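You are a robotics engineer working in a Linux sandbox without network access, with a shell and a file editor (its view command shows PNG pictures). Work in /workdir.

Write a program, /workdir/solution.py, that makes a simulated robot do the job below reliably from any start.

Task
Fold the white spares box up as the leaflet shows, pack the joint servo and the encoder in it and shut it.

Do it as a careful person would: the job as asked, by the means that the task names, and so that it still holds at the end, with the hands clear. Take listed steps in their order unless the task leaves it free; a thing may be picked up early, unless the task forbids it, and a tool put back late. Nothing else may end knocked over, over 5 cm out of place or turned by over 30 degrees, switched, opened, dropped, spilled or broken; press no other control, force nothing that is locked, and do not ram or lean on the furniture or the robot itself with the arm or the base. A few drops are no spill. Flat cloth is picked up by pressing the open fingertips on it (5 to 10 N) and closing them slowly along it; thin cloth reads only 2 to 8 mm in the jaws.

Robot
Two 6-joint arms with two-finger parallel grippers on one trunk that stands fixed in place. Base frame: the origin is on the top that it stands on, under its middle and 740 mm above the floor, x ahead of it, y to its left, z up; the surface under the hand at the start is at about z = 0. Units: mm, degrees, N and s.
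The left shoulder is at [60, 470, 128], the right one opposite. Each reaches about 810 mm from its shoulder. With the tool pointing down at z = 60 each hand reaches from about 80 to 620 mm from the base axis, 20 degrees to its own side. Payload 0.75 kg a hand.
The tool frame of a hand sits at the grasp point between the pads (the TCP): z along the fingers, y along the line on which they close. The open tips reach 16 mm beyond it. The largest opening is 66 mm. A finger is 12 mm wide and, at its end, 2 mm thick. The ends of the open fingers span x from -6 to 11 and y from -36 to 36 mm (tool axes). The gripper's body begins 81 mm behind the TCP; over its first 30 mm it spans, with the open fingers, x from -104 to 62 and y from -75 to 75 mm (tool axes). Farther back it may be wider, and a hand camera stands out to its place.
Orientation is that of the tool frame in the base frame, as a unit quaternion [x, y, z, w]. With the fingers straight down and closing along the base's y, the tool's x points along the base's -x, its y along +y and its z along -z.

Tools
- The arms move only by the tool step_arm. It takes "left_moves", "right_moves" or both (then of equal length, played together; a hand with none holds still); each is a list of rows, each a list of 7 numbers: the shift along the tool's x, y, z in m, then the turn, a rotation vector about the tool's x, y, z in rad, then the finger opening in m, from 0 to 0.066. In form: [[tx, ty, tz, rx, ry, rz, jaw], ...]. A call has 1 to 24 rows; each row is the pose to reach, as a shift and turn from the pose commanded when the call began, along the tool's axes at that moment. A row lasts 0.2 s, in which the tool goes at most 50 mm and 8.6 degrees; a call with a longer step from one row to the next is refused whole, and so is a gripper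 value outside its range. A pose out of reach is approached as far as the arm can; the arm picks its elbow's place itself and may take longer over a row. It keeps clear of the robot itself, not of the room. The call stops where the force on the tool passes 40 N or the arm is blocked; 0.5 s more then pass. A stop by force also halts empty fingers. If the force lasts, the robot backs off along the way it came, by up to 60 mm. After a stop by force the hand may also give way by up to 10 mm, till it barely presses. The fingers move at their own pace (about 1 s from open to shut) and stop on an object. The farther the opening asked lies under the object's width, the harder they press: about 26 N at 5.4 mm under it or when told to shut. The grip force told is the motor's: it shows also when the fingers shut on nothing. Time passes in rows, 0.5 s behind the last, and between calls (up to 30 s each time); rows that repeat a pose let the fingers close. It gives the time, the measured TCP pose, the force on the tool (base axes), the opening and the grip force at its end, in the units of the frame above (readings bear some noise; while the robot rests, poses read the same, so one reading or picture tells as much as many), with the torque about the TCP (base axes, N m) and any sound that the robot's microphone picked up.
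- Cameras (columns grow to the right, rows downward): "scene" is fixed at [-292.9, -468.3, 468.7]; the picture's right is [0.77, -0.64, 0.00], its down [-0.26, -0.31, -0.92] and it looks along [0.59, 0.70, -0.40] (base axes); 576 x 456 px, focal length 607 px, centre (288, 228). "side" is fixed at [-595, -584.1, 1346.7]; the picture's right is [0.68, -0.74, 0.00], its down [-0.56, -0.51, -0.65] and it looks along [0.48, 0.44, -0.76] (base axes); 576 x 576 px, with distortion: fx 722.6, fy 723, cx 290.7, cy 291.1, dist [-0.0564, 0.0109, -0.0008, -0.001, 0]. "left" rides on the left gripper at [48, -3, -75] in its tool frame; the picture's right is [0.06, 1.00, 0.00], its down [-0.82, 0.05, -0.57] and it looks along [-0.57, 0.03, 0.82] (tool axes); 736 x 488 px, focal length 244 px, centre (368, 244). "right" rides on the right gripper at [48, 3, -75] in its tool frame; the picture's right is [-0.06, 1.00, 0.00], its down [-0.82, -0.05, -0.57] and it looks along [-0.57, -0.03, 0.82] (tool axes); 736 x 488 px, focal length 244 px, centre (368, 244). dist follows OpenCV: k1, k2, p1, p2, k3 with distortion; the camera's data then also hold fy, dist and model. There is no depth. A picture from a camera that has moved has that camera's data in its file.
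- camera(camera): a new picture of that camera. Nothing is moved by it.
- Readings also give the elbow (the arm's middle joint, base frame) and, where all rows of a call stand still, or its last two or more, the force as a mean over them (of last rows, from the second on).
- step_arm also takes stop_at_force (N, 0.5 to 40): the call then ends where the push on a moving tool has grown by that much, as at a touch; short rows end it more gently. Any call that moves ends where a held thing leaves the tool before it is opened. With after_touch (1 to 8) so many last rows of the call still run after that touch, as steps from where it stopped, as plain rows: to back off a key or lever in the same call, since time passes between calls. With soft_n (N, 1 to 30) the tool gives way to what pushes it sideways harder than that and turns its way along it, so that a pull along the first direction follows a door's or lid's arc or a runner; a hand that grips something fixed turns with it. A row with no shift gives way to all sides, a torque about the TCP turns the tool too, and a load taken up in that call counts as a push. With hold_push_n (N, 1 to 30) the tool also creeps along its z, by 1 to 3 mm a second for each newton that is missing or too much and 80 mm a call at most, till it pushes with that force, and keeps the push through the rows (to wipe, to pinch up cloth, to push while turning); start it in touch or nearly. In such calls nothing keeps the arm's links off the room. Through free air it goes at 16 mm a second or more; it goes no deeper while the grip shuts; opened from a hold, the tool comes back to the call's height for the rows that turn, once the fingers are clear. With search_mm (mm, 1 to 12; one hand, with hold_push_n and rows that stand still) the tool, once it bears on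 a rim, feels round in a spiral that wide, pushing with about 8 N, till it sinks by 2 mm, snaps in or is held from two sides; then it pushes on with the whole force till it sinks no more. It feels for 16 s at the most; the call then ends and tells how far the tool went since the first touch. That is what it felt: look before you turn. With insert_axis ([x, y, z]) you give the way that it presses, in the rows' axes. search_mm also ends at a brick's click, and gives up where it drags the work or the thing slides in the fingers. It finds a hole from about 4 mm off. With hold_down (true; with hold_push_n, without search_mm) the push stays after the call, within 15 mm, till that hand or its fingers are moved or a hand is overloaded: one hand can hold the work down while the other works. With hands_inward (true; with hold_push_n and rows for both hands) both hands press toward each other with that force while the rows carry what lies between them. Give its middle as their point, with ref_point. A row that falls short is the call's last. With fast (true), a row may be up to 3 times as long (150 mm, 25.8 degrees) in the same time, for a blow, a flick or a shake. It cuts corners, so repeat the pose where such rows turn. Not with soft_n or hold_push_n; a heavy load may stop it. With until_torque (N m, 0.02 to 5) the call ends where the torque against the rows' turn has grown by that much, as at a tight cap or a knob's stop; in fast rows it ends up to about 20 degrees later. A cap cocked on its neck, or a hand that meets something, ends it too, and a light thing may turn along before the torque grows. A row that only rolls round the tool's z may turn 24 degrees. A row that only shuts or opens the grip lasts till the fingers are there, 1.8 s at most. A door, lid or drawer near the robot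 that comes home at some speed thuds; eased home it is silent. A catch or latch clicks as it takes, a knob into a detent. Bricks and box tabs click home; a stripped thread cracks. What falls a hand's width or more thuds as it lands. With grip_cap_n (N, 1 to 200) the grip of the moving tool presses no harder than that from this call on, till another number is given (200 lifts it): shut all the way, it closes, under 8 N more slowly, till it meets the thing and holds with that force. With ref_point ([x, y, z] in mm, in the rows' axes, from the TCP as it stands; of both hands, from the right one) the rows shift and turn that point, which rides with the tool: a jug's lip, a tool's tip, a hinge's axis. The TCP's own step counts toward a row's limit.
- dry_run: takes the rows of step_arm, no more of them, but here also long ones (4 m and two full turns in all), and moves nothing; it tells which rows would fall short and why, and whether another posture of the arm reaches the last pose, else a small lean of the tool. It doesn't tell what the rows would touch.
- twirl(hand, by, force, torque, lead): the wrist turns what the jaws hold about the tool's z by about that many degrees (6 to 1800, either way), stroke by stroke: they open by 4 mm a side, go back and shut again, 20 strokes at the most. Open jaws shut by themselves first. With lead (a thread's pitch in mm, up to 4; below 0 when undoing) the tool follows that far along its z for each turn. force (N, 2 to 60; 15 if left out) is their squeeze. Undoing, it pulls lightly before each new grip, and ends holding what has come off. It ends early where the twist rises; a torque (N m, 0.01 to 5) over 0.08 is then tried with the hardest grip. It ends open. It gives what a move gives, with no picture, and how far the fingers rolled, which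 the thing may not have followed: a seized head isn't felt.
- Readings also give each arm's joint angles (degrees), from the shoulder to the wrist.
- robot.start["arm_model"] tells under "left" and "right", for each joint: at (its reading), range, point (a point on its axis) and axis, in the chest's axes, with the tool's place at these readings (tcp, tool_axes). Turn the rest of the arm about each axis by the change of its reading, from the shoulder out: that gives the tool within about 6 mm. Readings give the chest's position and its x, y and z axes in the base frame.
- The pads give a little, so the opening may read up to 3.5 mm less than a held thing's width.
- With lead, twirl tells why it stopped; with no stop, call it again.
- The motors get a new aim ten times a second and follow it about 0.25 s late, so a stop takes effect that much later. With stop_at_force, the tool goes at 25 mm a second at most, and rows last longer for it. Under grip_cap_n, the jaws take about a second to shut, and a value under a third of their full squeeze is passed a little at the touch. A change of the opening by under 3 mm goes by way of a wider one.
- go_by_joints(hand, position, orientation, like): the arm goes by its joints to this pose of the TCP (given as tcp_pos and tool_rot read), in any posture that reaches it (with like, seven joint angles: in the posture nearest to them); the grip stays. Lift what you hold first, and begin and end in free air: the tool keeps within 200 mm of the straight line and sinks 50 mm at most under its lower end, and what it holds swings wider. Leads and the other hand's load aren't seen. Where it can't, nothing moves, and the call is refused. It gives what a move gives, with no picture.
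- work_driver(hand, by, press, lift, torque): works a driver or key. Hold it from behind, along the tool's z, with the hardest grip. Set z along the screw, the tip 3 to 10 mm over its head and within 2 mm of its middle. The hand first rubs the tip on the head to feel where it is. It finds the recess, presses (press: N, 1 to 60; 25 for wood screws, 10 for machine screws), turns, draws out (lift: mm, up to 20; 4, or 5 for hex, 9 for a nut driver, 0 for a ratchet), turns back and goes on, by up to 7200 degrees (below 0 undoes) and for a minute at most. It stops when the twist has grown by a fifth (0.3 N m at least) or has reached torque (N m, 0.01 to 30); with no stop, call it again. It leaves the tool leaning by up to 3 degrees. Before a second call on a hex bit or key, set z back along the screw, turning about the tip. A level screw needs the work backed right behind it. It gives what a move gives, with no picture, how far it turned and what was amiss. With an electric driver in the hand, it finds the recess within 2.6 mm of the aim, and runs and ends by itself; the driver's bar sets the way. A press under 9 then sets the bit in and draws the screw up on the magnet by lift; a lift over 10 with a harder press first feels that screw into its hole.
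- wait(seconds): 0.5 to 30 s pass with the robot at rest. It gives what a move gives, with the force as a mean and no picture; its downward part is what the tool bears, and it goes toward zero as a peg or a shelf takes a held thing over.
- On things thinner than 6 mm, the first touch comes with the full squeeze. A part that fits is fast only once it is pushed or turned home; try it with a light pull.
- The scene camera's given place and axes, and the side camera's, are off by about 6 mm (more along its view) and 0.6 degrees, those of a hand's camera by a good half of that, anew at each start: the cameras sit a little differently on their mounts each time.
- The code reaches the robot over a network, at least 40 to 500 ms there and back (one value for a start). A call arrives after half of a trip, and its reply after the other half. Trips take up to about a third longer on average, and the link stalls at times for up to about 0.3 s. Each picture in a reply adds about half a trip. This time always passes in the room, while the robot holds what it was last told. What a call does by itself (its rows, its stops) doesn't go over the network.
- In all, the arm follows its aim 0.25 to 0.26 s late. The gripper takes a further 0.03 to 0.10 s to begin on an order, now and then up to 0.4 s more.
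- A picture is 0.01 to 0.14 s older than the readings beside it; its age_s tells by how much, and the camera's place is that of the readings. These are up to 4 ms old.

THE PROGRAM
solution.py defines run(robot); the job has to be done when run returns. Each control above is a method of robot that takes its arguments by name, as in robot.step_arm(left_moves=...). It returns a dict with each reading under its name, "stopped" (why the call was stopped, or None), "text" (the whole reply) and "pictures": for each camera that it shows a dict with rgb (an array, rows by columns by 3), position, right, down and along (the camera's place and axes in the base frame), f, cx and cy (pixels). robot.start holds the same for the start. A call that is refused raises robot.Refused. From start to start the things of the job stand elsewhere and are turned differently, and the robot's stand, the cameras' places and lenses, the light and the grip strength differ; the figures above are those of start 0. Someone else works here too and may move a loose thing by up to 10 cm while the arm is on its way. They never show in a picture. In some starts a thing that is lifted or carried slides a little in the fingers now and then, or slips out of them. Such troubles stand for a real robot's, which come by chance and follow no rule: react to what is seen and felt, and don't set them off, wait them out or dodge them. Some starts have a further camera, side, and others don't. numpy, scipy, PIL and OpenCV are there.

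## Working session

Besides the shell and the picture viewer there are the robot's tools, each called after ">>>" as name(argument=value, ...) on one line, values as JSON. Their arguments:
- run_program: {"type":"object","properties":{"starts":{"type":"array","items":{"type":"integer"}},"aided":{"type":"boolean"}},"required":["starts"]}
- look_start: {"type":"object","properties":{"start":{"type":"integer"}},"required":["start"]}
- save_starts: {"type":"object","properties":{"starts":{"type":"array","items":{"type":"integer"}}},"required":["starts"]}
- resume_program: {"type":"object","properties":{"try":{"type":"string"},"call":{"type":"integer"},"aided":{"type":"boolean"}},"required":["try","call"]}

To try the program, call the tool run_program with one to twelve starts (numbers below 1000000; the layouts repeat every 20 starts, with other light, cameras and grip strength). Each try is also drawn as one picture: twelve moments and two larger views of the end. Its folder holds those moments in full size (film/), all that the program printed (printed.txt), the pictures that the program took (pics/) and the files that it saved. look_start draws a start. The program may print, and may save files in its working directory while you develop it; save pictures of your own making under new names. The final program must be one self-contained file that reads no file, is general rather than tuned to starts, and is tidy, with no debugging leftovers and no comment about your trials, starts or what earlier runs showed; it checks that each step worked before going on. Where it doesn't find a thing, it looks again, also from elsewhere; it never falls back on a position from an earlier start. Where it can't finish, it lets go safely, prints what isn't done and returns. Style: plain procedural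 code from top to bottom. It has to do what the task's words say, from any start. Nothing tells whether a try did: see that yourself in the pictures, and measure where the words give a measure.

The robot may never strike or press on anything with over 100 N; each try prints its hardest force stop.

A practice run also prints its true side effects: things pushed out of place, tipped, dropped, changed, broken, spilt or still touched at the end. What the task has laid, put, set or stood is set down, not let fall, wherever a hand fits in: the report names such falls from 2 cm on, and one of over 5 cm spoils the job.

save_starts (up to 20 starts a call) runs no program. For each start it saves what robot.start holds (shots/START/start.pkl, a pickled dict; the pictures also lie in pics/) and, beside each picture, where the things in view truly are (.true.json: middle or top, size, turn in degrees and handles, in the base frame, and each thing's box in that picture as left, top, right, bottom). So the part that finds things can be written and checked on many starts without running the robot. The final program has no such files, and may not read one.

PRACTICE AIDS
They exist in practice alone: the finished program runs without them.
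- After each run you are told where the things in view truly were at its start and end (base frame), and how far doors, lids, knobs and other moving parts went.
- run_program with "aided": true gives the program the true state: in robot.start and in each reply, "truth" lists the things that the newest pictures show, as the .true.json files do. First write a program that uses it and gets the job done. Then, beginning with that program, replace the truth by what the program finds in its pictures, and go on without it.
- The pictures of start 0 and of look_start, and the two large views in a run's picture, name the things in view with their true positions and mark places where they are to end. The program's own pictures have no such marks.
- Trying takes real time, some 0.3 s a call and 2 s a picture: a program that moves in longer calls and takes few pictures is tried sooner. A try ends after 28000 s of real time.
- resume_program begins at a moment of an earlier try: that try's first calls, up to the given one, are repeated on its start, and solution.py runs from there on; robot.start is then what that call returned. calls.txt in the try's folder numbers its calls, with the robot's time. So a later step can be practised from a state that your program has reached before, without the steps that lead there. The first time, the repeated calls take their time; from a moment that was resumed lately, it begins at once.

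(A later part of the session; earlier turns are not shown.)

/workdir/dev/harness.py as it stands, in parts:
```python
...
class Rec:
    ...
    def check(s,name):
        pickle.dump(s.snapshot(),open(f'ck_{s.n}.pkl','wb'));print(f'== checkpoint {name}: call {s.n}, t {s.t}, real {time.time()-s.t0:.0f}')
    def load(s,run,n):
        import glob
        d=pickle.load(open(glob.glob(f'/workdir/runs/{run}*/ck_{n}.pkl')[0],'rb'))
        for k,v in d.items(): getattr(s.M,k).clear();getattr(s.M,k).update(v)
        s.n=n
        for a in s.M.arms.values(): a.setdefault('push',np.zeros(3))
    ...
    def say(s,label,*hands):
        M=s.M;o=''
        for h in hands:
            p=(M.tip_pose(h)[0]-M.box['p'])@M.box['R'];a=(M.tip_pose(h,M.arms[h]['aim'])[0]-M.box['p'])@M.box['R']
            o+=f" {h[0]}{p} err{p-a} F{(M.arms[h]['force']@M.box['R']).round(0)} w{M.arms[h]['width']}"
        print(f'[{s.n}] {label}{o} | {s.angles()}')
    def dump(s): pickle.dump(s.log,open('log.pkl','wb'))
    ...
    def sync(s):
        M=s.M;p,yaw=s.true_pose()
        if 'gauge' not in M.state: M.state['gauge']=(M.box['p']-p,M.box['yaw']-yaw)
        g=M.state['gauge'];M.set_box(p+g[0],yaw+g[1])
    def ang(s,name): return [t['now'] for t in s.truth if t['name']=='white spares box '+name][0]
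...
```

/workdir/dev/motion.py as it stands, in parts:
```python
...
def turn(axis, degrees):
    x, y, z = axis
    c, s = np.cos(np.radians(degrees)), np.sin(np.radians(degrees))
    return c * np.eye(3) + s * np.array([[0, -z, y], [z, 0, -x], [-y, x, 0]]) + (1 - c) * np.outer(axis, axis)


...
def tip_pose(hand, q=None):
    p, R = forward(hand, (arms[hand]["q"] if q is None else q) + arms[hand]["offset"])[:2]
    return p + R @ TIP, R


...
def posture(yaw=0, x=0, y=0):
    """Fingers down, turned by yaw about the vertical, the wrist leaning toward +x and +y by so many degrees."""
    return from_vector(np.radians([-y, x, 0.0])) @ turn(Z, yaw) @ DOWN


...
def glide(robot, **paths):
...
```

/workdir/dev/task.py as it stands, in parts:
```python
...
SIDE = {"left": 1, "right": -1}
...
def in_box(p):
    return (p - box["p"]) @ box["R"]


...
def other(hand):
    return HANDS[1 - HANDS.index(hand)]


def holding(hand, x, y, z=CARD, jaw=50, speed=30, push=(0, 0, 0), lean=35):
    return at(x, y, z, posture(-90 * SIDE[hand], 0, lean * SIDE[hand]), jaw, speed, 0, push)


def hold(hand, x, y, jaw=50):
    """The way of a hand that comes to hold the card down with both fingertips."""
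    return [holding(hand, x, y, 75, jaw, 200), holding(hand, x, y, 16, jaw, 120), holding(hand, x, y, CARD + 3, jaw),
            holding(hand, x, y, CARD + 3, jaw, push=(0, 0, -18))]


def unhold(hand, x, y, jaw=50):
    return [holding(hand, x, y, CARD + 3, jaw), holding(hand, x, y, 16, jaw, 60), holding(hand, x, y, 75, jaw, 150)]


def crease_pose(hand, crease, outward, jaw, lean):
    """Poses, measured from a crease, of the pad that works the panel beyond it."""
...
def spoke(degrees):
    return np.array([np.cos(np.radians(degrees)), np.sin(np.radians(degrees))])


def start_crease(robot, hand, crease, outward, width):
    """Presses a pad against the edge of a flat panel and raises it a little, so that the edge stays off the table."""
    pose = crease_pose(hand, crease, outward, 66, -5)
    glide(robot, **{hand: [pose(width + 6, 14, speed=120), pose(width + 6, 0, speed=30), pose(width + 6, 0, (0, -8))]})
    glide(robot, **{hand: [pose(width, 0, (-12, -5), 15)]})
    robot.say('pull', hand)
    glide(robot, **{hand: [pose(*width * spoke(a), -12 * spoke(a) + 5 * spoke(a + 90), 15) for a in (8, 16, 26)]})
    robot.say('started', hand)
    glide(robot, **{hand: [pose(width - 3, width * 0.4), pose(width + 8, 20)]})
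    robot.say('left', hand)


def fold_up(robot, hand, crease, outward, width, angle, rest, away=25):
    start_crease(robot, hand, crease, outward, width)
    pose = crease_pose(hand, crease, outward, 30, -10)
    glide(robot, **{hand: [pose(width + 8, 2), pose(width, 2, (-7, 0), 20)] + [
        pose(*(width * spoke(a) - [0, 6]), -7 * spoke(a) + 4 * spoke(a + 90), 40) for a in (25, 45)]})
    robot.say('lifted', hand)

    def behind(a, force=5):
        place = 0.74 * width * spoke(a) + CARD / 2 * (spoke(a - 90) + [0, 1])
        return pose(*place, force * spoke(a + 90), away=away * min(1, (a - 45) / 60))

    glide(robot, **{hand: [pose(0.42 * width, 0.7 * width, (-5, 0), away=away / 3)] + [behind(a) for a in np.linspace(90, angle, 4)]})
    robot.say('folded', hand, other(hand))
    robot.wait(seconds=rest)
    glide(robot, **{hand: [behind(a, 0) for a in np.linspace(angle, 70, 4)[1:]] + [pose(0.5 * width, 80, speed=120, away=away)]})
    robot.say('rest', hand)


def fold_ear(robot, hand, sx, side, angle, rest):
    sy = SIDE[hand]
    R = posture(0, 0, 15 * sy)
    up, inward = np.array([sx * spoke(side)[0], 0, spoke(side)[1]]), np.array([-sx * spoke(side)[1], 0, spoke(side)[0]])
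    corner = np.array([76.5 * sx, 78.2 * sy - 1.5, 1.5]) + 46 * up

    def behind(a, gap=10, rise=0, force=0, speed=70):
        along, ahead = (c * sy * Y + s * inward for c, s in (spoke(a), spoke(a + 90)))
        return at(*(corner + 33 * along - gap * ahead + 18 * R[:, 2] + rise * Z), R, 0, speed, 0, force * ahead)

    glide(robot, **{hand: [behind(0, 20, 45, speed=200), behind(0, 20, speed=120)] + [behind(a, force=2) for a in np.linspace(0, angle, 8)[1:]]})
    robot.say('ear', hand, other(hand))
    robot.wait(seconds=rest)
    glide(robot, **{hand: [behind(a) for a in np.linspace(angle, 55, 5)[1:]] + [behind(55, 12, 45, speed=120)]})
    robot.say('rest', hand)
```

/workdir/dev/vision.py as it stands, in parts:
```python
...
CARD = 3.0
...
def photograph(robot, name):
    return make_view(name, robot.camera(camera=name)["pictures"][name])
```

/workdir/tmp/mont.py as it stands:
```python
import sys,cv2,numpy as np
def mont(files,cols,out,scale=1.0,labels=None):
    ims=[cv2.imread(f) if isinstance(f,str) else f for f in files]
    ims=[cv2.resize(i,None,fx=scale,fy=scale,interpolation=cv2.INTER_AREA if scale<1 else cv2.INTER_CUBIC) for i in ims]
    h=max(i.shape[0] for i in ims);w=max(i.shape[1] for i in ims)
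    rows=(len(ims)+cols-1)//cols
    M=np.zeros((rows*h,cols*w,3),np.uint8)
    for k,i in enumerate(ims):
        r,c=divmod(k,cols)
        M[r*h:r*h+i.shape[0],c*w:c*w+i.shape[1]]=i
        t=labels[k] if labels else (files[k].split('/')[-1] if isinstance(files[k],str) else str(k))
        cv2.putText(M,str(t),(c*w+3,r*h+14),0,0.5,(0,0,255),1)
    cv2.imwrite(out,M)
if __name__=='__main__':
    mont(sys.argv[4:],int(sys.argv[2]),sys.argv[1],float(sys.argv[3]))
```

>>> resume_program(try="028_start11", call=44, aided=true)

```text
start 11: the program crashed; ended at 174 s after 25 calls; force stops 1, the hardest at 49 N; side effects: spares box is still touched; spares box right back ear is still touched; picture: runs/029_start11/film.png
truly, at the start (base frame, mm): white spares box middle [225.0, 24.0, 2.0], turned 18.0 degrees; joint servo middle [158.0, -214.0, 10.0], turned -31.0 degrees; white spares box inside top [225.0, 25.0, 3.0], turned 18.0 degrees; encoder middle [461.0, -129.0, 10.0], turned -26.0 degrees; white spares box right side middle [322.0, 55.0, 2.0], turned to -0.0 degrees (shut 90.0, open 0.0); white spares box right front ear middle [354.0, -48.0, 2.0], turned to -0.0 degrees (shut 90.0, open 0.0); white spares box right back ear middle [289.0, 155.0, 2.0], turned to 0.0 degrees (shut 90.0, open 0.0); white spares box front wall middle [258.0, -77.0, 2.0], turned to -0.0 degrees (shut 90.0, open 0.0); white spares box wall top middle [266.0, -104.0, 2.0], turned to -0.0 degrees (shut 90.0, open 0.0); white spares box back wall middle [193.0, 125.0, 2.0], turned to -0.0 degrees (shut 90.0, open 0.0); white spares box inner wall middle [275.0, -130.0, 2.0], turned to 0.0 degrees (shut 90.0, open 0.0); leaflet middle [607.0, 26.0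, 133.0], turned -90.0 degrees; red patch lead middle [317.0, -291.0, 3.0]; white spares box left side middle [129.0, -7.0, 2.0], turned to -0.0 degrees (shut 90.0, open 0.0); white spares box right lid wing middle [248.0, 252.0, 2.0], turned to 0.0 degrees (shut 90.0, open 0.0); white spares box left front ear middle [162.0, -109.0, 2.0], turned to -0.0 degrees (shut 90.0, open 0.0)
truly, at the end (base frame, mm): white spares box middle [213.0, 43.0, 2.0], turned 3.0 degrees; joint servo middle [158.0, -214.0, 10.0], turned -31.0 degrees; white spares box inside top [213.0, 45.0, 3.0], turned 3.0 degrees; encoder middle [461.0, -129.0, 10.0], turned -26.0 degrees; white spares box right back ear middle [308.0, 154.0, 2.0], turned to -0.0 degrees (shut 90.0, open 0.0); white spares box front wall middle [219.0, -63.0, 2.0], turned to 0.0 degrees (shut 90.0, open 0.0); white spares box left side middle [133.0, 38.0, 26.0], turned to 79.8 degrees (shut 90.0, open 0.0); white spares box right lid wing middle [293.0, 258.0, 2.0], turned to 0.6 degrees (shut 90.0, open 0.0); white spares box right side middle [314.0, 49.0, 2.0], turned to 0.0 degrees (shut 90.0, open 0.0); white spares box wall top middle [221.0, -91.0, 2.0], turned to 0.2 degrees (shut 90.0, open 0.0); white spares box left front ear middle [138.0, -69.0, 26.0], turned to -0.7 degrees (shut 90.0, open 0.0); white spares box back wall middle [208.0, 149.0, 2.0], turned to 0.0 degrees (shut 90.0, open 0.0); white spares box right front ear middle [320.0, -59.0, 2.0], turned to 0.2 degrees (shut 90.0, open 0.0); white spares box inner wall middle [222.0, -118.0, 2.0], turned to 0.0 degrees (shut 90.0, open 0.0); white spares box lid middle [202.0, 250.0, 2.0], turned to 0.0 degrees (shut 90.0, open 0.0); white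 spares box left back ear middle [127.0, 144.0, 26.0], turned to -0.7 degrees (shut 90.0, open 0.0)
truly, parts that move: white spares box right side turns from 90 (shut) to 0 (open) degrees: -0 at the start, -0 to 17.7 on the way, 0 at the end; white spares box right front ear turns from 90 (shut) to 0 (open) degrees: -0 at the start, -0 to 0.2 on the way, 0.2 at the end; white spares box right back ear turns from 90 (shut) to 0 (open) degrees: 0 at the start, 0 to 0.2 on the way, -0 at the end; white spares box front wall turns from 90 (shut) to 0 (open) degrees: -0 at the start, -0 to -0 on the way, 0 at the end; white spares box wall top turns from 90 (shut) to 0 (open) degrees: -0 at the start, -0 to 0.2 on the way, 0.2 at the end; white spares box back wall turns from 90 (shut) to 0 (open) degrees: -0 at the start, -0.1 to 0.2 on the way, 0 at the end; white spares box inner wall turns from 90 (shut) to 0 (open) degrees: 0 at the start, 0 to 0 on the way, 0 at the end; white spares box left side turns from 90 (shut) to 0 (open) degrees: -0 at the start, -0 to 134.6 on the way, 79.8 at the end
[48] pull l[90.4  0.7  3.7] err[-2.2  0.7  0.8] F[17. -9.  5.] w65.9 | box[210, 42, 2],5,t0
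[49] started l[83.4  3.1 18.9] err[-4.2  3.1 -5.4] F[11.  1. -4.] w65.9 | box[206, 43, 2],6,t0 RS=18
[50] left l[101.3  -0.3  22.4] err[ 0.8 -0.3 -0.5] F[ 1. -1. -0.] w65.9 | box[206, 43, 2],6,t0 RS=3
[51] lifted l[80.6 -1.5 27.6] err[-15.7  -1.5  -3.6] F[ 1. -2. -1.] w30.1 | box[206, 43, 2],6,t0 RS=5
[52] folded l[28.1  3.2 24. ] err[-6.9  2.1 -4.3] F[ 2. -4.  1.] w30.1 r[-26.2   0.5   6.2] err[-6.2  0.5  0.2] F[-1.  3. 18.] w49.8 | box[206, 43, 2],6,t0 RS=5
[54] rest l[86.1  0.5 83. ] err[-0.1 -0.6  0.6] F[ 3. -3. -0.] w30.1 | box[206, 43, 2],6,t0 RS=5
[59] pull l[-92.7  54.5   2.1] err[-0.1 -0.5 -0.7] F[-12.  -3.   4.] w65.8 | box[207, 42, 2],6,t0 RS=5
[60] started l[-83.4  55.5  23. ] err[ 4.2  0.5 -1.4] F[-10.   2.  -2.] w65.8 | box[212, 42, 2],5,t0 LS=25 RS=5
[61] left l[-99.9  56.8  21. ] err[ 0.6  1.8 -1.9] F[ 0.  6. -2.] w65.8 | box[212, 41, 2],5,t0 LS=7 RS=5
[62] lifted l[-95.8  55.6  28.2] err[ 0.5  0.6 -3. ] F[-8. -6. -2.] w31.6 | box[212, 41, 2],5,t0 LS=36 RS=5
[63] folded l[-35.9  57.7  28.1] err[-0.9  1.6 -0.2] F[-5.  1.  1.] w30.7 r[23.6 51.4  6.2] err[ 3.6 -3.6  0.2] F[ 4.  1. 18.] w50.6 | box[212, 41, 1],5,t0 LS=135 RS=5
[65] rest l[-86.   55.4  83. ] err[ 0.1 -0.7  0.7] F[-0. -2. -0.] w30.0 | box[212, 41, 2],5,t0 RS=5 LS=80
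== checkpoint sides: call 66, t 164.1, real 183
Traceback (most recent call last):
  File "solution.py", line 20, in run
    fold_ear(robot,hand,sx,robot.ang('right side' if sx>0 else 'left side'),150,rest)
    ~~~~~~~~^^^^^^^^^^^^^^^^^^^^^^^^^^^^^^^^^^^^^^^^^^^^^^^^^^^^^^^^^^^^^^^^^^^^^^^^^
  File "/workdir/dev/task.py", line 142, in fold_ear
    glide(robot, **{hand: [behind(0, 20, 45, speed=200), behind(0, 20, speed=120)] + [behind(a, force=2) for a in np.linspace(0, angle, 8)[1:]]})
    ~~~~~^^^^^^^^^^^^^^^^^^^^^^^^^^^^^^^^^^^^^^^^^^^^^^^^^^^^^^^^^^^^^^^^^^^^^^^^^^^^^^^^^^^^^^^^^^^^^^^^^^^^^^^^^^^^^^^^^^^^^^^^^^^^^^^^^^^^^^^^
  File "/workdir/dev/motion.py", line 176, in glide
    raise Trouble(hitches[0])
motion.Trouble: stopped in row 7 (left hand): the force on the tool passed its limit at 49 N (the readings are from after the stop); the commanded pose is now the measured one
```

```bash
cd /workdir; python3 - <<'EOF'
s=open('dev/task.py').read()
i=s.index('def start_crease');j=s.index('    def behind(a, force=5)')
s=s[:i]+'''def raise_edge(robot, hand, crease, outward, width, rest):
    """Presses a pad against a panel's edge and lifts it. Gives the panel's angle, or 0 if the edge slipped off."""
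    jaw, lean, pull = (66, -5, 12) if rest < 5 else (30, -10, 8)
    pose = crease_pose(hand, crease, outward, jaw, lean)
    reach, gap = width * spoke(rest)
    depth = min(gap, 9)
    down = (0, -8 * (gap < 12))
    glide(robot, **{hand: [pose(width + 7, gap + 14, speed=120), pose(width + 7, gap - depth, speed=30), pose(width + 7, gap - depth, down)]})
    glide(robot, **{hand: [pose(reach, gap - depth, (-pull, down[1] / 2), 15)]})
    angles = np.linspace(rest, max(rest + 32, 45 * (rest >= 5)), 4)[1:]
    glide(robot, **{hand: [pose(*(width * spoke(a) - [0, depth]), -pull * spoke(a) + 5 * spoke(a + 90), 20) for a in angles]})
    robot.say('raised', hand)
    tip, R = tip_pose(hand)
    tip = in_box(tip) - [*crease, 0]
    out = tip[:2] @ outward + arms[hand]["width"] / 2 * spoke(lean)[0]
    up = tip[2] + arms[hand]["width"] / 2 * spoke(lean)[1] + depth
    print('    radius', np.hypot(out, up).round(1), 'angle', np.degrees(np.arctan2(up, out)).round(1))
    return np.degrees(np.arctan2(up, out)) if np.hypot(out, up) > width - 9 else 0


def fold_up(robot, hand, crease, outward, width, angle, wait, away=25):
    pose = crease_pose(hand, crease, outward, 30, -10)
    rest = 0
    for _ in range(5):
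        reached = raise_edge(robot, hand, crease, outward, width, rest)
        if reached and rest >= 5:
            break
        rest = max(rest, 0.57 * reached - 7)
        glide(robot, **{hand: [crease_pose(hand, crease, outward, arms[hand]["jaw"], -7)(*place) for place in ((width - 6, 26), (width + 7, 24))]})
        robot.say('left', hand)

'''+s[j:]
s=s.replace('''    robot.say('folded', hand, other(hand))
    robot.wait(seconds=rest)''','''    robot.say('folded', hand, other(hand))
    robot.wait(seconds=wait)''')
open('dev/task.py','w').write(s)
EOF
```

```text
(no output)
```

>>> resume_program(try="029_start11", call=44, aided=true)

```text
start 11: the program crashed; ended at 184 s after 29 calls; force stops 1, the hardest at 40 N; side effects: spares box right side is still touched; picture: runs/030_start11/film.png
truly, at the start (base frame, mm): white spares box middle [225.0, 24.0, 2.0], turned 18.0 degrees; joint servo middle [158.0, -214.0, 10.0], turned -31.0 degrees; white spares box inside top [225.0, 25.0, 3.0], turned 18.0 degrees; encoder middle [461.0, -129.0, 10.0], turned -26.0 degrees; white spares box right side middle [322.0, 55.0, 2.0], turned to -0.0 degrees (shut 90.0, open 0.0); white spares box right front ear middle [354.0, -48.0, 2.0], turned to -0.0 degrees (shut 90.0, open 0.0); white spares box right back ear middle [289.0, 155.0, 2.0], turned to 0.0 degrees (shut 90.0, open 0.0); white spares box front wall middle [258.0, -77.0, 2.0], turned to -0.0 degrees (shut 90.0, open 0.0); white spares box wall top middle [266.0, -104.0, 2.0], turned to -0.0 degrees (shut 90.0, open 0.0); white spares box back wall middle [193.0, 125.0, 2.0], turned to -0.0 degrees (shut 90.0, open 0.0); white spares box inner wall middle [275.0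, -130.0, 2.0], turned to 0.0 degrees (shut 90.0, open 0.0); leaflet middle [607.0, 26.0, 133.0], turned -90.0 degrees; red patch lead middle [317.0, -291.0, 3.0]; white spares box left side middle [129.0, -7.0, 2.0], turned to -0.0 degrees (shut 90.0, open 0.0); white spares box right lid wing middle [248.0, 252.0, 2.0], turned to 0.0 degrees (shut 90.0, open 0.0); white spares box left front ear middle [162.0, -109.0, 2.0], turned to -0.0 degrees (shut 90.0, open 0.0)
truly, at the end (base frame, mm): white spares box middle [201.0, 34.0, 2.0], turned 6.0 degrees; joint servo middle [158.0, -214.0, 10.0], turned -31.0 degrees; white spares box inside top [201.0, 36.0, 3.0], turned 6.0 degrees; encoder middle [461.0, -129.0, 10.0], turned -26.0 degrees; white spares box right back ear middle [265.0, 147.0, 26.0], turned to 4.4 degrees (shut 90.0, open 0.0); white spares box right side middle [279.0, 43.0, 26.0], turned to 86.6 degrees (shut 90.0, open 0.0); white spares box front wall middle [213.0, -72.0, 2.0], turned to 0.8 degrees (shut 90.0, open 0.0); white spares box left side middle [121.0, 25.0, 26.0], turned to 80.0 degrees (shut 90.0, open 0.0); white spares box back wall middle [189.0, 139.0, 2.0], turned to 0.0 degrees (shut 90.0, open 0.0); white spares box right front ear middle [291.0, -64.0, 26.0], turned to -0.1 degrees (shut 90.0, open 0.0); white spares box wall top middle [216.0, -99.0, 2.0], turned to 0.2 degrees (shut 90.0, open 0.0); white spares box left front ear middle [132.0, -82.0, 26.0], turned to -1.3 degrees (shut 90.0, open 0.0); white spares box right lid wing middle [268.0, 253.0, 2.0], turned to 0.6 degrees (shut 90.0, open 0.0); white spares box inner wall middle [219.0, -127.0, 3.0], turned to 0.0 degrees (shut 90.0, open 0.0); white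 spares box left back ear middle [108.0, 130.0, 25.0], turned to -1.3 degrees (shut 90.0, open 0.0); white spares box lid middle [178.0, 240.0, 2.0], turned to 0.0 degrees (shut 90.0, open 0.0)
truly, parts that move: white spares box right side turns from 90 (shut) to 0 (open) degrees: -0 at the start, -0 to 130.8 on the way, 86.6 at the end; white spares box right front ear turns from 90 (shut) to 0 (open) degrees: -0 at the start, -0.1 to 0.1 on the way, -0.1 at the end; white spares box right back ear turns from 90 (shut) to 0 (open) degrees: 0 at the start, 0 to 4.4 on the way, 4.4 at the end; white spares box front wall turns from 90 (shut) to 0 (open) degrees: -0 at the start, -0 to 0.8 on the way, 0.8 at the end; white spares box wall top turns from 90 (shut) to 0 (open) degrees: -0 at the start, -0 to 0.2 on the way, 0.2 at the end; white spares box back wall turns from 90 (shut) to 0 (open) degrees: -0 at the start, -0.1 to 0.2 on the way, 0 at the end; white spares box inner wall turns from 90 (shut) to 0 (open) degrees: 0 at the start, 0 to 0 on the way, 0 at the end; white spares box left side turns from 90 (shut) to 0 (open) degrees: -0 at the start, -0 to 135.2 on the way, 80 at the end
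[49] raised l[81.2  3.3 23. ] err[-3.9  3.3 -5.8] F[15. -4. -0.] w65.9 | box[205, 43, 2],6,t0 RS=23
    radius 42.6 angle 28.3
[50] left l[99.2 -0.1 26.7] err[-0.5 -0.1 -1.3] F[ 1. -1. -0.] w65.9 | box[205, 43, 2],6,t0 RS=6
[53] raised l[91.2 -0.  29.2] err[-5.1 -0.  -0.2] F[ 5.  2. -2.] w31.7 | box[204, 43, 2],6,t0 RS=38
    radius 45.7 angle 48.4
[54] folded l[34.2  1.5 31.2] err[-0.8  0.4  2.9] F[4. 1. 5.] w30.5 r[-27.6   0.6   6.2] err[-7.6  0.6  0.2] F[-1.  3. 20.] w49.7 | box[204, 43, 2],6,t0 RS=129
[56] rest l[86.3  0.5 83.5] err[ 0.1 -0.6  1.2] F[ 1. -2. -1.] w30.0 | box[204, 43, 2],6,t0 RS=75
[62] raised l[-77.2  56.1  26.6] err[ 7.9  1.1 -2.2] F[-8.  1. -2.] w64.3 | box[211, 40, 2],6,t0 LS=7 RS=75
    radius 40.5 angle 36.0
[63] left l[-99.6  56.2  26.8] err[ 0.   1.2 -1.2] F[ 1.  4. -2.] w65.9 | box[211, 40, 2],6,t0 LS=7 RS=75
[66] raised l[-96.   55.7  26.9] err[-0.   0.7 -1.6] F[-9.  2. -2.] w31.9 | box[211, 40, 2],6,t0 LS=37 RS=75
    radius 48.3 angle 43.2
[67] folded l[-36.3  56.3  28.2] err[-1.3  0.2 -0.1] F[-4.  1. -0.] w30.7 r[23.7 51.7  6.5] err[ 3.7 -3.3  0.5] F[ 4.  3. 18.] w49.6 | box[211, 40, 1],6,t0 LBE=-2 LS=135 RS=75 LFE=-2
[69] rest l[-85.5  55.9  83.7] err[ 0.7 -0.2  1.3] F[ 1. -3.  0.] w30.3 | box[211, 40, 2],6,t0 RS=75 LBE=-1 LS=80 LFE=-1
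== checkpoint sides: call 70, t 173.0, real 162
Traceback (most recent call last):
  File "solution.py", line 20, in run
    fold_ear(robot,hand,sx,robot.ang('right side' if sx>0 else 'left side'),150,rest)
    ~~~~~~~~^^^^^^^^^^^^^^^^^^^^^^^^^^^^^^^^^^^^^^^^^^^^^^^^^^^^^^^^^^^^^^^^^^^^^^^^^
  File "/workdir/dev/task.py", line 154, in fold_ear
    glide(robot, **{hand: [behind(0, 20, 45, speed=200), behind(0, 20, speed=120)] + [behind(a, force=2) for a in np.linspace(0, angle, 8)[1:]]})
    ~~~~~^^^^^^^^^^^^^^^^^^^^^^^^^^^^^^^^^^^^^^^^^^^^^^^^^^^^^^^^^^^^^^^^^^^^^^^^^^^^^^^^^^^^^^^^^^^^^^^^^^^^^^^^^^^^^^^^^^^^^^^^^^^^^^^^^^^^^^^^
  File "/workdir/dev/motion.py", line 176, in glide
    raise Trouble(hitches[0])
motion.Trouble: stopped in row 14 (left hand): the force on the tool passed its limit at 40 N (the readings are from after the stop); the commanded pose is now the measured one
```

```bash
cd /workdir; ls runs/030_start11/film; tail -5 runs/030_start11/calls.txt; python3 tmp/mont.py tmp/m1.png 2 1.0 runs/030_start11/film/1[01]*.png; python3 -c "
import cv2
im=cv2.imread('runs/030_start11/film.png');cv2.imwrite('tmp/m2.png',im[600:])"
```

```text
00_84s.png
01_89s.png
02_95s.png
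03_102s.png
04_110s.png
05_118s.png
06_135s.png
07_143s.png
08_151s.png
09_167s.png
10_177s.png
11_184s.png
69 169.5 s step_arm
70 173.0 s step_arm
71 176.9 s step_arm
72 180.3 s step_arm
73 183.9 s step_arm
```

View /workdir/tmp/m1.png

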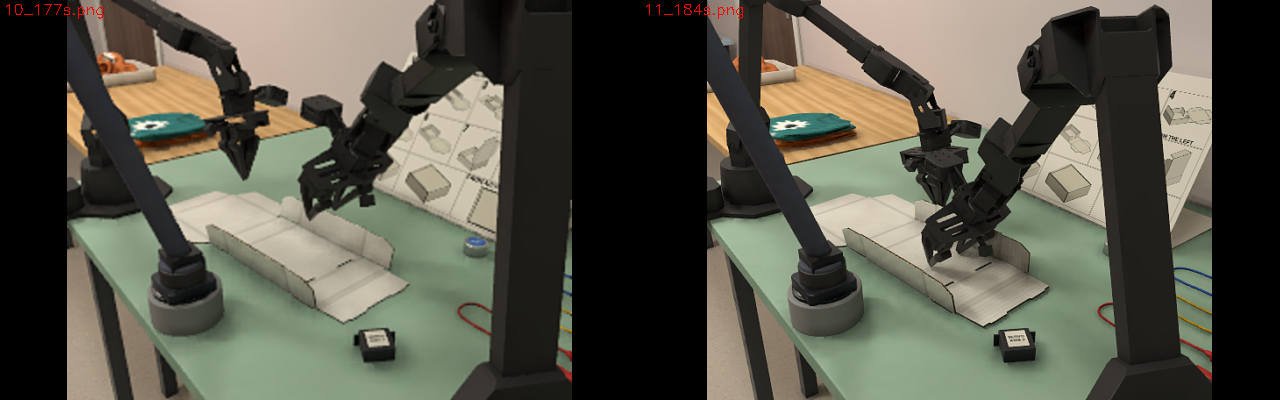

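```bash
cd /workdir; cp runs/030_start11/ck_70.pkl ck/030_70.pkl; cat > solution.py <<'EOF'
import sys; sys.path.insert(0,'/workdir/dev')
import task as M
from task import *
from harness import Rec
def run(robot):
    robot=Rec(robot,M); robot.load('030',70); robot.sync()
    hand,sy='left',1;h='right';sx=1;side=75
    glide(robot,**{hand:[at(0,130*sy,100,posture(0,0,15*sy),0,200)],h:[holding(h,0,-60*sy,100,speed=200)]})
    glide(robot,**{h:hold(h,0,-20*sy,60)})
    R = posture(0, 0, 15 * sy)
    up, inward = np.array([sx * spoke(side)[0], 0, spoke(side)[1]]), np.array([-sx * spoke(side)[1], 0, spoke(side)[0]])
    corner = np.array([76.5 * sx, 78.2 * sy - 1.5, 1.5]) + 46 * up
    def behind(a, gap=10, rise=0, force=0, speed=70):
        along, ahead = (c * sy * Y + s * inward for c, s in (spoke(a), spoke(a + 90)))
        return at(*(corner + 33 * along - gap * ahead + 18 * R[:, 2] + rise * Z), R, 0, speed, 0, force * ahead)
    glide(robot, **{hand: [behind(0, 20, 45, speed=200), behind(0, 20, speed=120)]})
    robot.say('down',hand)
    for a in range(0,80,12):
        glide(robot, **{hand: [behind(a, force=2)]});robot.say(str(a),hand)
        if a==48: photograph(robot,'left');photograph(robot,'right')
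    robot.dump()
EOF
```

```text
(no output)
```

>>> resume_program(try="030_start11", call=70, aided=true)

```text
start 11: the program ran to its end; ended at 191 s after 12 calls; force stops 0; side effects: spares box is still touched; spares box right back ear is still touched; picture: runs/031_start11/film.png
truly, at the start (base frame, mm): white spares box middle [225.0, 24.0, 2.0], turned 18.0 degrees; joint servo middle [158.0, -214.0, 10.0], turned -31.0 degrees; white spares box inside top [225.0, 25.0, 3.0], turned 18.0 degrees; encoder middle [461.0, -129.0, 10.0], turned -26.0 degrees; white spares box right side middle [322.0, 55.0, 2.0], turned to -0.0 degrees (shut 90.0, open 0.0); white spares box right front ear middle [354.0, -48.0, 2.0], turned to -0.0 degrees (shut 90.0, open 0.0); white spares box right back ear middle [289.0, 155.0, 2.0], turned to 0.0 degrees (shut 90.0, open 0.0); white spares box front wall middle [258.0, -77.0, 2.0], turned to -0.0 degrees (shut 90.0, open 0.0); white spares box wall top middle [266.0, -104.0, 2.0], turned to -0.0 degrees (shut 90.0, open 0.0); white spares box back wall middle [193.0, 125.0, 2.0], turned to -0.0 degrees (shut 90.0, open 0.0); white spares box inner wall middle [275.0, -130.0, 2.0], turned to 0.0 degrees (shut 90.0, open 0.0); leaflet middle [607.0, 26.0, 133.0], turned -90.0 degrees; red patch lead middle [317.0, -291.0, 3.0]; white spares box left side middle [129.0, -7.0, 2.0], turned to -0.0 degrees (shut 90.0, open 0.0); white spares box right lid wing middle [248.0, 252.0, 2.0], turned to 0.0 degrees (shut 90.0, open 0.0); white spares box left front ear middle [162.0, -109.0, 2.0], turned to -0.0 degrees (shut 90.0, open 0.0)
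truly, at the end (base frame, mm): white spares box middle [210.0, 41.0, 2.0], turned 6.0 degrees; joint servo middle [158.0, -214.0, 10.0], turned -31.0 degrees; white spares box inside top [210.0, 42.0, 4.0], turned 6.0 degrees; encoder middle [461.0, -129.0, 10.0], turned -26.0 degrees; white spares box right back ear middle [262.0, 151.0, 25.0], turned to 13.6 degrees (shut 90.0, open 0.0); white spares box right side middle [279.0, 47.0, 26.0], turned to 107.2 degrees (shut 90.0, open 0.0); white spares box front wall middle [221.0, -65.0, 2.0], turned to 0.8 degrees (shut 90.0, open 0.0); white spares box left side middle [130.0, 32.0, 27.0], turned to 80.5 degrees (shut 90.0, open 0.0); white spares box back wall middle [199.0, 146.0, 2.0], turned to -2.8 degrees (shut 90.0, open 0.0); white spares box right front ear middle [290.0, -59.0, 25.0], turned to 0.1 degrees (shut 90.0, open 0.0); white spares box wall top middle [224.0, -93.0, 2.0], turned to 0.2 degrees (shut 90.0, open 0.0); white spares box left front ear middle [140.0, -75.0, 25.0], turned to -1.2 degrees (shut 90.0, open 0.0); white spares box right lid wing middle [278.0, 259.0, 2.0], turned to 0.6 degrees (shut 90.0, open 0.0); white spares box inner wall middle [227.0, -120.0, 2.0], turned to 0.0 degrees (shut 90.0, open 0.0); white spares box lid middle [188.0, 247.0, 2.0], turned to 2.2 degrees (shut 90.0, open 0.0); white spares box left back ear middle [118.0, 137.0, 28.0], turned to -1.2 degrees (shut 90.0, open 0.0)
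truly, parts that move: white spares box right side turns from 90 (shut) to 0 (open) degrees: -0 at the start, -0 to 130.4 on the way, 107.2 at the end; white spares box right front ear turns from 90 (shut) to 0 (open) degrees: -0 at the start, -0 to 0.1 on the way, 0.1 at the end; white spares box right back ear turns from 90 (shut) to 0 (open) degrees: 0 at the start, 0 to 13.7 on the way, 13.6 at the end; white spares box front wall turns from 90 (shut) to 0 (open) degrees: -0 at the start, -0 to 0.8 on the way, 0.8 at the end; white spares box wall top turns from 90 (shut) to 0 (open) degrees: -0 at the start, -0 to 0.2 on the way, 0.2 at the end; white spares box back wall turns from 90 (shut) to 0 (open) degrees: -0 at the start, -2.8 to 0.3 on the way, -2.8 at the end; white spares box inner wall turns from 90 (shut) to 0 (open) degrees: 0 at the start, 0 to 0 on the way, 0 at the end; white spares box left side turns from 90 (shut) to 0 (open) degrees: -0 at the start, -0 to 135.6 on the way, 80.5 at the end
[73] down l[108.4 105.5  23.3] err[ 0.7  0.5 -0.1] F[ 2. -1. -1.] w0.0 | box[210, 41, 2],6,t0 LS=81 RS=75 LFE=-1 LBE=-1
[74] 0 l[ 97.2 105.6  24.9] err[-0.9  0.5 -1.1] F[ 2. -2. -0.] w0.0 | box[210, 41, 2],6,t0 RBE=2 LS=81 RS=75 LFE=-1 LBE=-1
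[75] 12 l[ 89.8 105.4  27.1] err[-1.5 -1.  -0.7] F[ 5. -5.  0.] w0.0 | box[210, 41, 2],6,t0 RBE=6 RS=82 LS=81 LFE=-1 LBE=-1
[76] 24 l[ 82.9 105.6  29.3] err[-1.3 -0.7 -0.4] F[ 3. -2. -0.] w0.0 | box[210, 41, 2],6,t0 RBE=10 RS=88 LS=81 LFE=-1 LBE=-1
[77] 36 l[ 77.6 104.2  30.5] err[ 0.1 -0.4 -1. ] F[ 4. -1. -0.] w0.0 | box[210, 41, 2],6,t0 RBE=12 RS=93 LS=81 LFE=-1 LBE=-1
[78] 48 l[ 72.8 101.2  32.2] err[ 1.6 -0.3 -1. ] F[ 3.  2. -4.] w0.0 | box[210, 41, 2],6,t0 RBE=14 RS=98 LS=80 LFE=-1 LBE=-1
[81] 60 l[71.  96.8 34.2] err[ 5.4 -0.4 -0.5] F[ 7. -2. -1.] w0.0 | box[210, 41, 2],6,t0 RBE=14 RS=102 LS=80 BW=-1 LFE=-1 LBE=-1
[82] 72 l[68.5 90.4 37.4] err[ 7.4 -1.3  1.6] F[10. -3.  2.] w0.0 | box[210, 41, 2],6,t1 RBE=14 RS=107 LS=80 BW=-3 LFE=-1 LID=2 LBE=-1
```

```bash
cd /workdir
python3 - <<'EOF'
s=open('dev/task.py').read()
i=s.index('def fold_ear')
s=s[:i]+'''def ear_pose(hand, sx):
    """Poses of a hand that grips an ear from above, for given angles of the side and of the ear."""
    sy = SIDE[hand]

    def pose(side, ear, jaw, rise=0, speed=60):
        tilt = turn(Y, sx * (90 - side))
        swing = tilt @ turn(Z, sx * sy * ear)
        place = [76.5 * sx, 78.2 * sy - 1.5, CARD / 2] + swing @ [0, 40 * sy, 27 + rise]
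        return at(*place, swing @ posture(-90 * sy), jaw, speed)
    return pose


def fold_ear(robot, hand, sx, side, angle, wait):
    pose = ear_pose(hand, sx)
    glide(robot, **{hand: [pose(side, 0, 36, 60, 200), pose(side, 0, 36, 0, 100)]})
    glide(robot, grip_cap_n=200, **{hand: [pose(side, 0, 0)] * 4})
    robot.say('gripped', hand)
    glide(robot, **{hand: [pose(82, a, 0) for a in np.linspace(0, angle, 8)[1:]]})
    robot.say('ear', hand, other(hand))
    robot.wait(seconds=wait)
    glide(robot, **{hand: [pose(82, a, 0) for a in np.linspace(angle, 85, 4)[1:]] + [pose(82, 85, 24)] * 2 + [pose(82, 85, 24, 60, 100)]})
    robot.say('rest', hand)
'''
open('dev/task.py','w').write(s)
EOF
cat > solution.py <<'EOF'
import sys; sys.path.insert(0,'/workdir/dev')
import task as M
from task import *
from harness import Rec
def run(robot):
    robot=Rec(robot,M); robot.load('030',70); robot.sync()
    for hand,sy in (('left',1),('right',-1)):
        h=other(hand)
        glide(robot,**{hand:[at(0,130*sy,100,posture(-90*sy,0,15*sy),36,200)],h:[holding(h,0,-60*sy,100,speed=200)]})
        glide(robot,**{h:hold(h,0,-30*sy,60)})
        for sx,rest in((1,0.5),(-1,5)):
            fold_ear(robot,hand,sx,robot.ang('right side' if sx>0 else 'left side'),150,rest)
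        if sy>0: glide(robot,**{h:unhold(h,0,-30*sy,60)})
        robot.sync()
    robot.check('ears')
    robot.dump()
EOF
```

```text
(no output)
```

>>> resume_program(try="031_start11", call=70, aided=true)

```text
start 11: the program ran to its end; ended at 274 s after 29 calls; force stops 0; side effects: spares box right back ear is still touched; spares box left back ear is still touched; picture: runs/032_start11/film.png
truly, at the start (base frame, mm): white spares box middle [225.0, 24.0, 2.0], turned 18.0 degrees; joint servo middle [158.0, -214.0, 10.0], turned -31.0 degrees; white spares box inside top [225.0, 25.0, 3.0], turned 18.0 degrees; encoder middle [461.0, -129.0, 10.0], turned -26.0 degrees; white spares box right side middle [322.0, 55.0, 2.0], turned to -0.0 degrees (shut 90.0, open 0.0); white spares box right front ear middle [354.0, -48.0, 2.0], turned to -0.0 degrees (shut 90.0, open 0.0); white spares box right back ear middle [289.0, 155.0, 2.0], turned to 0.0 degrees (shut 90.0, open 0.0); white spares box front wall middle [258.0, -77.0, 2.0], turned to -0.0 degrees (shut 90.0, open 0.0); white spares box wall top middle [266.0, -104.0, 2.0], turned to -0.0 degrees (shut 90.0, open 0.0); white spares box back wall middle [193.0, 125.0, 2.0], turned to -0.0 degrees (shut 90.0, open 0.0); white spares box inner wall middle [275.0, -130.0, 2.0], turned to 0.0 degrees (shut 90.0, open 0.0); leaflet middle [607.0, 26.0, 133.0], turned -90.0 degrees; red patch lead middle [317.0, -291.0, 3.0]; white spares box left side middle [129.0, -7.0, 2.0], turned to -0.0 degrees (shut 90.0, open 0.0); white spares box right lid wing middle [248.0, 252.0, 2.0], turned to 0.0 degrees (shut 90.0, open 0.0); white spares box left front ear middle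 [162.0, -109.0, 2.0], turned to -0.0 degrees (shut 90.0, open 0.0)
truly, at the end (base frame, mm): white spares box middle [200.0, 41.0, 2.0], turned 7.0 degrees; joint servo middle [158.0, -214.0, 10.0], turned -31.0 degrees; white spares box inside top [200.0, 43.0, 3.0], turned 7.0 degrees; encoder middle [461.0, -129.0, 10.0], turned -26.0 degrees; white spares box left back ear middle [143.0, 112.0, 25.0], turned to 92.1 degrees (shut 90.0, open 0.0); white spares box right back ear middle [248.0, 138.0, 32.0], turned to 64.1 degrees (shut 90.0, open 0.0); white spares box back wall middle [187.0, 147.0, 2.0], turned to 0.3 degrees (shut 90.0, open 0.0); white spares box right side middle [283.0, 51.0, 25.0], turned to 74.5 degrees (shut 90.0, open 0.0); white spares box left front ear middle [163.0, -41.0, 25.0], turned to 92.2 degrees (shut 90.0, open 0.0); white spares box left side middle [125.0, 32.0, 26.0], turned to 92.1 degrees (shut 90.0, open 0.0); white spares box front wall middle [213.0, -64.0, 2.0], turned to -0.1 degrees (shut 90.0, open 0.0); white spares box right front ear middle [265.0, -34.0, 33.0], turned to 81.7 degrees (shut 90.0, open 0.0); white spares box wall top middle [216.0, -92.0, 2.0], turned to 0.2 degrees (shut 90.0, open 0.0); white spares box inner wall middle [219.0, -119.0, 2.0], turned to 0.0 degrees (shut 90.0, open 0.0); white spares box lid middle [175.0, 247.0, 2.0], turned to -0.3 degrees (shut 90.0, open 0.0); white spares box right lid wing middle [265.0, 261.0, 2.0], turned to 0.6 degrees (shut 90.0, open 0.0)
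truly, parts that move: white spares box right side turns from 90 (shut) to 0 (open) degrees: -0 at the start, -0 to 81.2 on the way, 74.5 at the end; white spares box right front ear turns from 90 (shut) to 0 (open) degrees: -0 at the start, -2.1 to 149.5 on the way, 81.7 at the end; white spares box right back ear turns from 90 (shut) to 0 (open) degrees: 0 at the start, -0.7 to 149.7 on the way, 64.1 at the end; white spares box front wall turns from 90 (shut) to 0 (open) degrees: -0 at the start, -1.3 to -0 on the way, -0.1 at the end; white spares box wall top turns from 90 (shut) to 0 (open) degrees: -0 at the start, -0 to 0.2 on the way, 0.2 at the end; white spares box back wall turns from 90 (shut) to 0 (open) degrees: -0 at the start, -0 to 1.9 on the way, 0.3 at the end; white spares box inner wall turns from 90 (shut) to 0 (open) degrees: 0 at the start, 0 to 0 on the way, 0 at the end; white spares box left side turns from 90 (shut) to 0 (open) degrees: -0 at the start, -0 to 92.1 on the way, 92.1 at the end
[74] gripped l[ 83.7 116.4  27.6] err[ 0.1 -0.3  0. ] F[ 2. -3.  1.] w1.9 | box[210, 41, 2],6,t0 LS=80 RS=73 LFE=-1 LBE=-1
[76] ear l[59.3 41.2 31.6] err[-1.1 -0.8  0.6] F[ 2. -3. -0.] w1.9 r[ -2.8 -29.2   6.7] err[-2.8  0.8  0.7] F[ 1.  3. 19.] w59.7 | box[210, 41, 2],6,t0 RBE=150 RS=81 LS=80 LFE=-1 LBE=-1
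[78] rest l[48.9 79.5 92.2] err[-0.2 -0.7 -1. ] F[ 2. -3.  1.] w23.9 | box[210, 40, 2],6,t0 RBE=82 LS=80 RS=75 LFE=-1 LBE=-1
[80] gripped l[-81.1 115.1  27.8] err[-0.1 -1.6 -0.3] F[ 0. -2. -0.] w2.0 | box[210, 40, 2],6,t0 LS=81 RS=75 LFE=-1 RBE=82
[82] ear l[-61.4  42.9  30.3] err[-0.9  0.9 -0.7] F[-1.  2. -3.] w2.0 r[ -2.7 -29.7   6.5] err[-2.7  0.3  0.5] F[ 1.  2. 18.] w59.7 | box[210, 40, 2],6,t0 LBE=150 LS=83 RS=75 LFE=-1 RBE=82
[84] rest l[-48.6  81.1  93. ] err[ 0.6  0.9 -0.2] F[-0.  2. -1.] w23.8 | box[210, 40, 2],6,t0 LBE=88 LS=81 RS=75 LFE=-1 RBE=82
[89] gripped r[  82.8 -119.5   27.4] err[-0.5  0.2 -0.2] F[-0.  0.  2.] w2.7 | box[205, 41, 1],8,t0 RFE=-2 LBE=92 RBE=65 RS=72 LS=92 LFE=-1
[91] ear r[ 52.2 -37.4  32.8] err[-8.2  7.6  1.8] F[-1.  7. -2.] w2.4 l[ 1.  29.  10.3] err[ 1.  -1.   4.3] F[ 3. -1. 20.] w59.6 | box[204, 40, 2],7,t0 RFE=149 RS=78 LBE=91 RBE=58 LS=92 LFE=-1
[93] rest r[ 49.2 -83.4  93.7] err[ 0.  -0.2  0.5] F[-4. -6. -3.] w24.0 | box[205, 41, 2],7,t0 LBE=91 RBE=63 RFE=82 RS=75 LS=92 LFE=-1
[95] gripped r[ -78.8 -118.8   29.5] err[-3.3  0.9  1. ] F[-2. -1.  3.] w2.1 | box[205, 41, 1],7,t0 LFE=1 LBE=91 RBE=63 RS=75 LS=92 RFE=82
[97] ear r[-58.2 -44.   32.5] err[2.3 1.1 1.5] F[ 3.  5. -3.] w3.0 l[-3.  28.7  9.9] err[-3.  -1.3  3.9] F[-1.  1. 23.] w60.8 | box[203, 46, 4],9,t2 LFE=143 LS=92 LBE=98 RBE=65 BW=2 RS=75 FW=-1 RFE=82
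[99] rest r[-49.2 -83.8  94.3] err[-0.1 -0.6  1.1] F[ 1.  0. -1.] w24.3 | box[200, 41, 2],7,t0 LBE=92 RBE=64 RS=74 LFE=92 LS=92 RFE=82
== checkpoint ears: call 99, t 273.7, real 176
```

```bash
cd /workdir
python3 - <<'EOF'
s=open('dev/task.py').read()
s=s.replace('''speed=30, push=(0, 0, 0), lean=35)''','''speed=30, push=(0, 0, 0), lean=30)''')
s=s.replace('''    robot.wait(seconds=wait)
    glide(robot, **{hand: [pose(82''','''    glide(robot, **{hand: [pose(82''').replace("def fold_ear(robot, hand, sx, side, angle, wait)","def fold_ear(robot, hand, sx, side, angle)")
open('dev/task.py','w').write(s)
EOF
cat > solution.py <<'EOF'
import sys; sys.path.insert(0,'/workdir/dev')
import task as M
from task import *
from harness import Rec
def run(robot):
    robot=Rec(robot,M); robot.load('030',70); robot.sync()
    for hand,sy,hy in (('left',1,-40),('right',-1,114)):
        h=other(hand)
        glide(robot,**{hand:[at(0,130*sy,100,posture(-90*sy,0,15*sy),36,200)],h:[holding(h,0,hy-20*sy,100,speed=200)]})
        glide(robot,**{h:hold(h,0,hy,60)})
        for sx in(1,-1):
            fold_ear(robot,hand,sx,robot.ang('right side' if sx>0 else 'left side'),150)
        glide(robot,**{h:unhold(h,0,hy,60)})
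        robot.sync()
    robot.check('ears')
    c,u=np.array([0,-135.6]),(0,-1)
    glide(robot,right=[crease_pose('right',c,u,66,-5)(57,90,speed=200)],left=[holding('left',0,10,90,60,150)]+hold('left',0,10,60))
    robot.check('held')
    a=raise_edge(robot,'right',c,u,50.3,0)
    glide(robot,right=[crease_pose('right',c,u,66,-7)(*place) for place in ((44,26),(57,24))]);robot.say('rest')
    a=raise_edge(robot,'right',c,u,50.3,6)
    robot.check('raised')
    pose=crease_pose('right',np.array([0,-83.1]),u,30,-10)
    for out,z in ((75,45),(55,62),(35,72),(15,78),(-5,80),(-20,78)):
        glide(robot,right=[pose(out,z,(-3,1))]);robot.say(str((out,z)),'right')
    glide(robot,right=[pose(15,80),pose(70,70),pose(80,130)]);robot.say('rest','right')
    robot.check('curled')
    robot.dump()
EOF
```

```text
(no output)
```

>>> resume_program(try="032_start11", call=70, aided=true)

```text
start 11: the program crashed; ended at 223 s after 15 calls; force stops 0; side effects: spares box back is still touched; picture: runs/033_start11/film.png
truly, at the start (base frame, mm): white spares box middle [225.0, 24.0, 2.0], turned 18.0 degrees; joint servo middle [158.0, -214.0, 10.0], turned -31.0 degrees; white spares box inside top [225.0, 25.0, 3.0], turned 18.0 degrees; encoder middle [461.0, -129.0, 10.0], turned -26.0 degrees; white spares box right side middle [322.0, 55.0, 2.0], turned to -0.0 degrees (shut 90.0, open 0.0); white spares box right front ear middle [354.0, -48.0, 2.0], turned to -0.0 degrees (shut 90.0, open 0.0); white spares box right back ear middle [289.0, 155.0, 2.0], turned to 0.0 degrees (shut 90.0, open 0.0); white spares box front wall middle [258.0, -77.0, 2.0], turned to -0.0 degrees (shut 90.0, open 0.0); white spares box wall top middle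 [266.0, -104.0, 2.0], turned to -0.0 degrees (shut 90.0, open 0.0); white spares box back wall middle [193.0, 125.0, 2.0], turned to -0.0 degrees (shut 90.0, open 0.0); white spares box inner wall middle [275.0, -130.0, 2.0], turned to 0.0 degrees (shut 90.0, open 0.0); leaflet middle [607.0, 26.0, 133.0], turned -90.0 degrees; red patch lead middle [317.0, -291.0, 3.0]; white spares box left side middle [129.0, -7.0, 2.0], turned to -0.0 degrees (shut 90.0, open 0.0); white spares box right lid wing middle [248.0, 252.0, 2.0], turned to 0.0 degrees (shut 90.0, open 0.0); white spares box left front ear middle [162.0, -109.0, 2.0], turned to -0.0 degrees (shut 90.0, open 0.0)
truly, at the end (base frame, mm): white spares box middle [210.0, 40.0, 2.0], turned 6.0 degrees; joint servo middle [158.0, -214.0, 10.0], turned -31.0 degrees; white spares box inside top [210.0, 42.0, 3.0], turned 6.0 degrees; encoder middle [461.0, -129.0, 10.0], turned -26.0 degrees; white spares box back wall middle [199.0, 146.0, 2.0], turned to -0.0 degrees (shut 90.0, open 0.0); white spares box left back ear middle [148.0, 118.0, 30.0], turned to 78.4 degrees (shut 90.0, open 0.0); white spares box right back ear middle [258.0, 129.0, 32.0], turned to 78.6 degrees (shut 90.0, open 0.0); white spares box lid middle [189.0, 247.0, 2.0], turned to 0.1 degrees (shut 90.0, open 0.0); white spares box wall top middle [224.0, -93.0, 2.0], turned to 0.2 degrees (shut 90.0, open 0.0); white spares box front wall middle [221.0, -65.0, 2.0], turned to 0.1 degrees (shut 90.0, open 0.0); white spares box inner wall middle [226.0, -120.0, 2.0], turned to -0.0 degrees (shut 90.0, open 0.0); white spares box right front ear middle [303.0, -58.0, 25.0], turned to 0.1 degrees (shut 90.0, open 0.0); white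 spares box left front ear middle [140.0, -75.0, 26.0], turned to -1.2 degrees (shut 90.0, open 0.0); white spares box right lid wing middle [279.0, 259.0, 2.0], turned to 0.6 degrees (shut 90.0, open 0.0); white spares box left lid wing middle [99.0, 241.0, 2.0], turned to 0.2 degrees (shut 90.0, open 0.0); white spares box left side middle [130.0, 32.0, 26.0], turned to 80.7 degrees (shut 90.0, open 0.0)
truly, parts that move: white spares box right side turns from 90 (shut) to 0 (open) degrees: -0 at the start, -0 to 81.2 on the way, 75.1 at the end; white spares box right front ear turns from 90 (shut) to 0 (open) degrees: -0 at the start, -0 to 0.1 on the way, 0.1 at the end; white spares box right back ear turns from 90 (shut) to 0 (open) degrees: 0 at the start, -1.1 to 149.5 on the way, 78.6 at the end; white spares box front wall turns from 90 (shut) to 0 (open) degrees: -0 at the start, -0 to 0.1 on the way, 0.1 at the end; white spares box wall top turns from 90 (shut) to 0 (open) degrees: -0 at the start, -0 to 0.2 on the way, 0.2 at the end; white spares box back wall turns from 90 (shut) to 0 (open) degrees: -0 at the start, -0 to 0.1 on the way, -0 at the end; white spares box inner wall turns from 90 (shut) to 0 (open) degrees: 0 at the start, 0 to 0 on the way, -0 at the end; white spares box left side turns from 90 (shut) to 0 (open) degrees: -0 at the start, -0 to 82.6 on the way, 80.7 at the end
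[74] gripped l[ 83.4 116.7  27.5] err[-0.2 -0.  -0.1] F[-0. -1.  0.] w2.2 | box[210, 40, 2],6,t0 RBE=-1 LS=80 RS=73 LFE=-1 LBE=-1
[76] ear l[58.5 40.5 31.4] err[-2.  -1.5  0.4] F[-0. -2. -3.] w2.2 r[ -2.1 -40.2   6.1] err[-2.1 -0.2  0.1] F[ 0.  2. 18.] w60.2 | box[210, 40, 2],6,t0 RBE=150 RS=81 LS=80 LFE=-1 LBE=-1
[77] rest l[49.4 80.3 92.6] err[ 0.3  0.1 -0.6] F[ 3. -3.  1.] w23.8 | box[210, 40, 2],6,t0 RBE=79 LS=80 RS=75 LFE=-1 LBE=-1
[79] gripped l[-81.4 116.1  27.5] err[-0.4 -0.6 -0.6] F[-0.  1. -1.] w1.9 | box[210, 40, 2],6,t0 LS=81 RS=75 LFE=-1 RBE=79
[81] ear l[-61.   42.   30.4] err[-0.5 -0.1 -0.7] F[ 0.  4. -5.] w1.9 r[ -2.2 -40.4   6.1] err[-2.2 -0.4  0.1] F[ 0.  2. 18.] w60.2 | box[210, 40, 2],6,t0 LBE=149 LS=83 RS=75 LFE=-1 RBE=79
[82] rest l[-49.1  80.4  92.8] err[ 0.1  0.2 -0.4] F[ 0. -1. -1.] w24.1 | box[210, 40, 2],6,t0 LBE=78 LS=81 RS=75 LFE=-1 RBE=79
Traceback (most recent call last):
  File "solution.py", line 12, in run
    fold_ear(robot,hand,sx,robot.ang('right side' if sx>0 else 'left side'),150)
                           ~~~~~~~~~^^^^^^^^^^^^^^^^^^^^^^^^^^^^^^^^^^^^^^^
  File "/workdir/dev/harness.py", line 57, in ang
    def ang(s,name): return [t['now'] for t in s.truth if t['name']=='white spares box '+name][0]
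                            ~~~~~~~~~~~~~~~~~~~~~~~~~~~~~~~~~~~~~~~~~~~~~~~~~~~~~~~~~~~~~~~~~~^^^
IndexError: list index out of range
```

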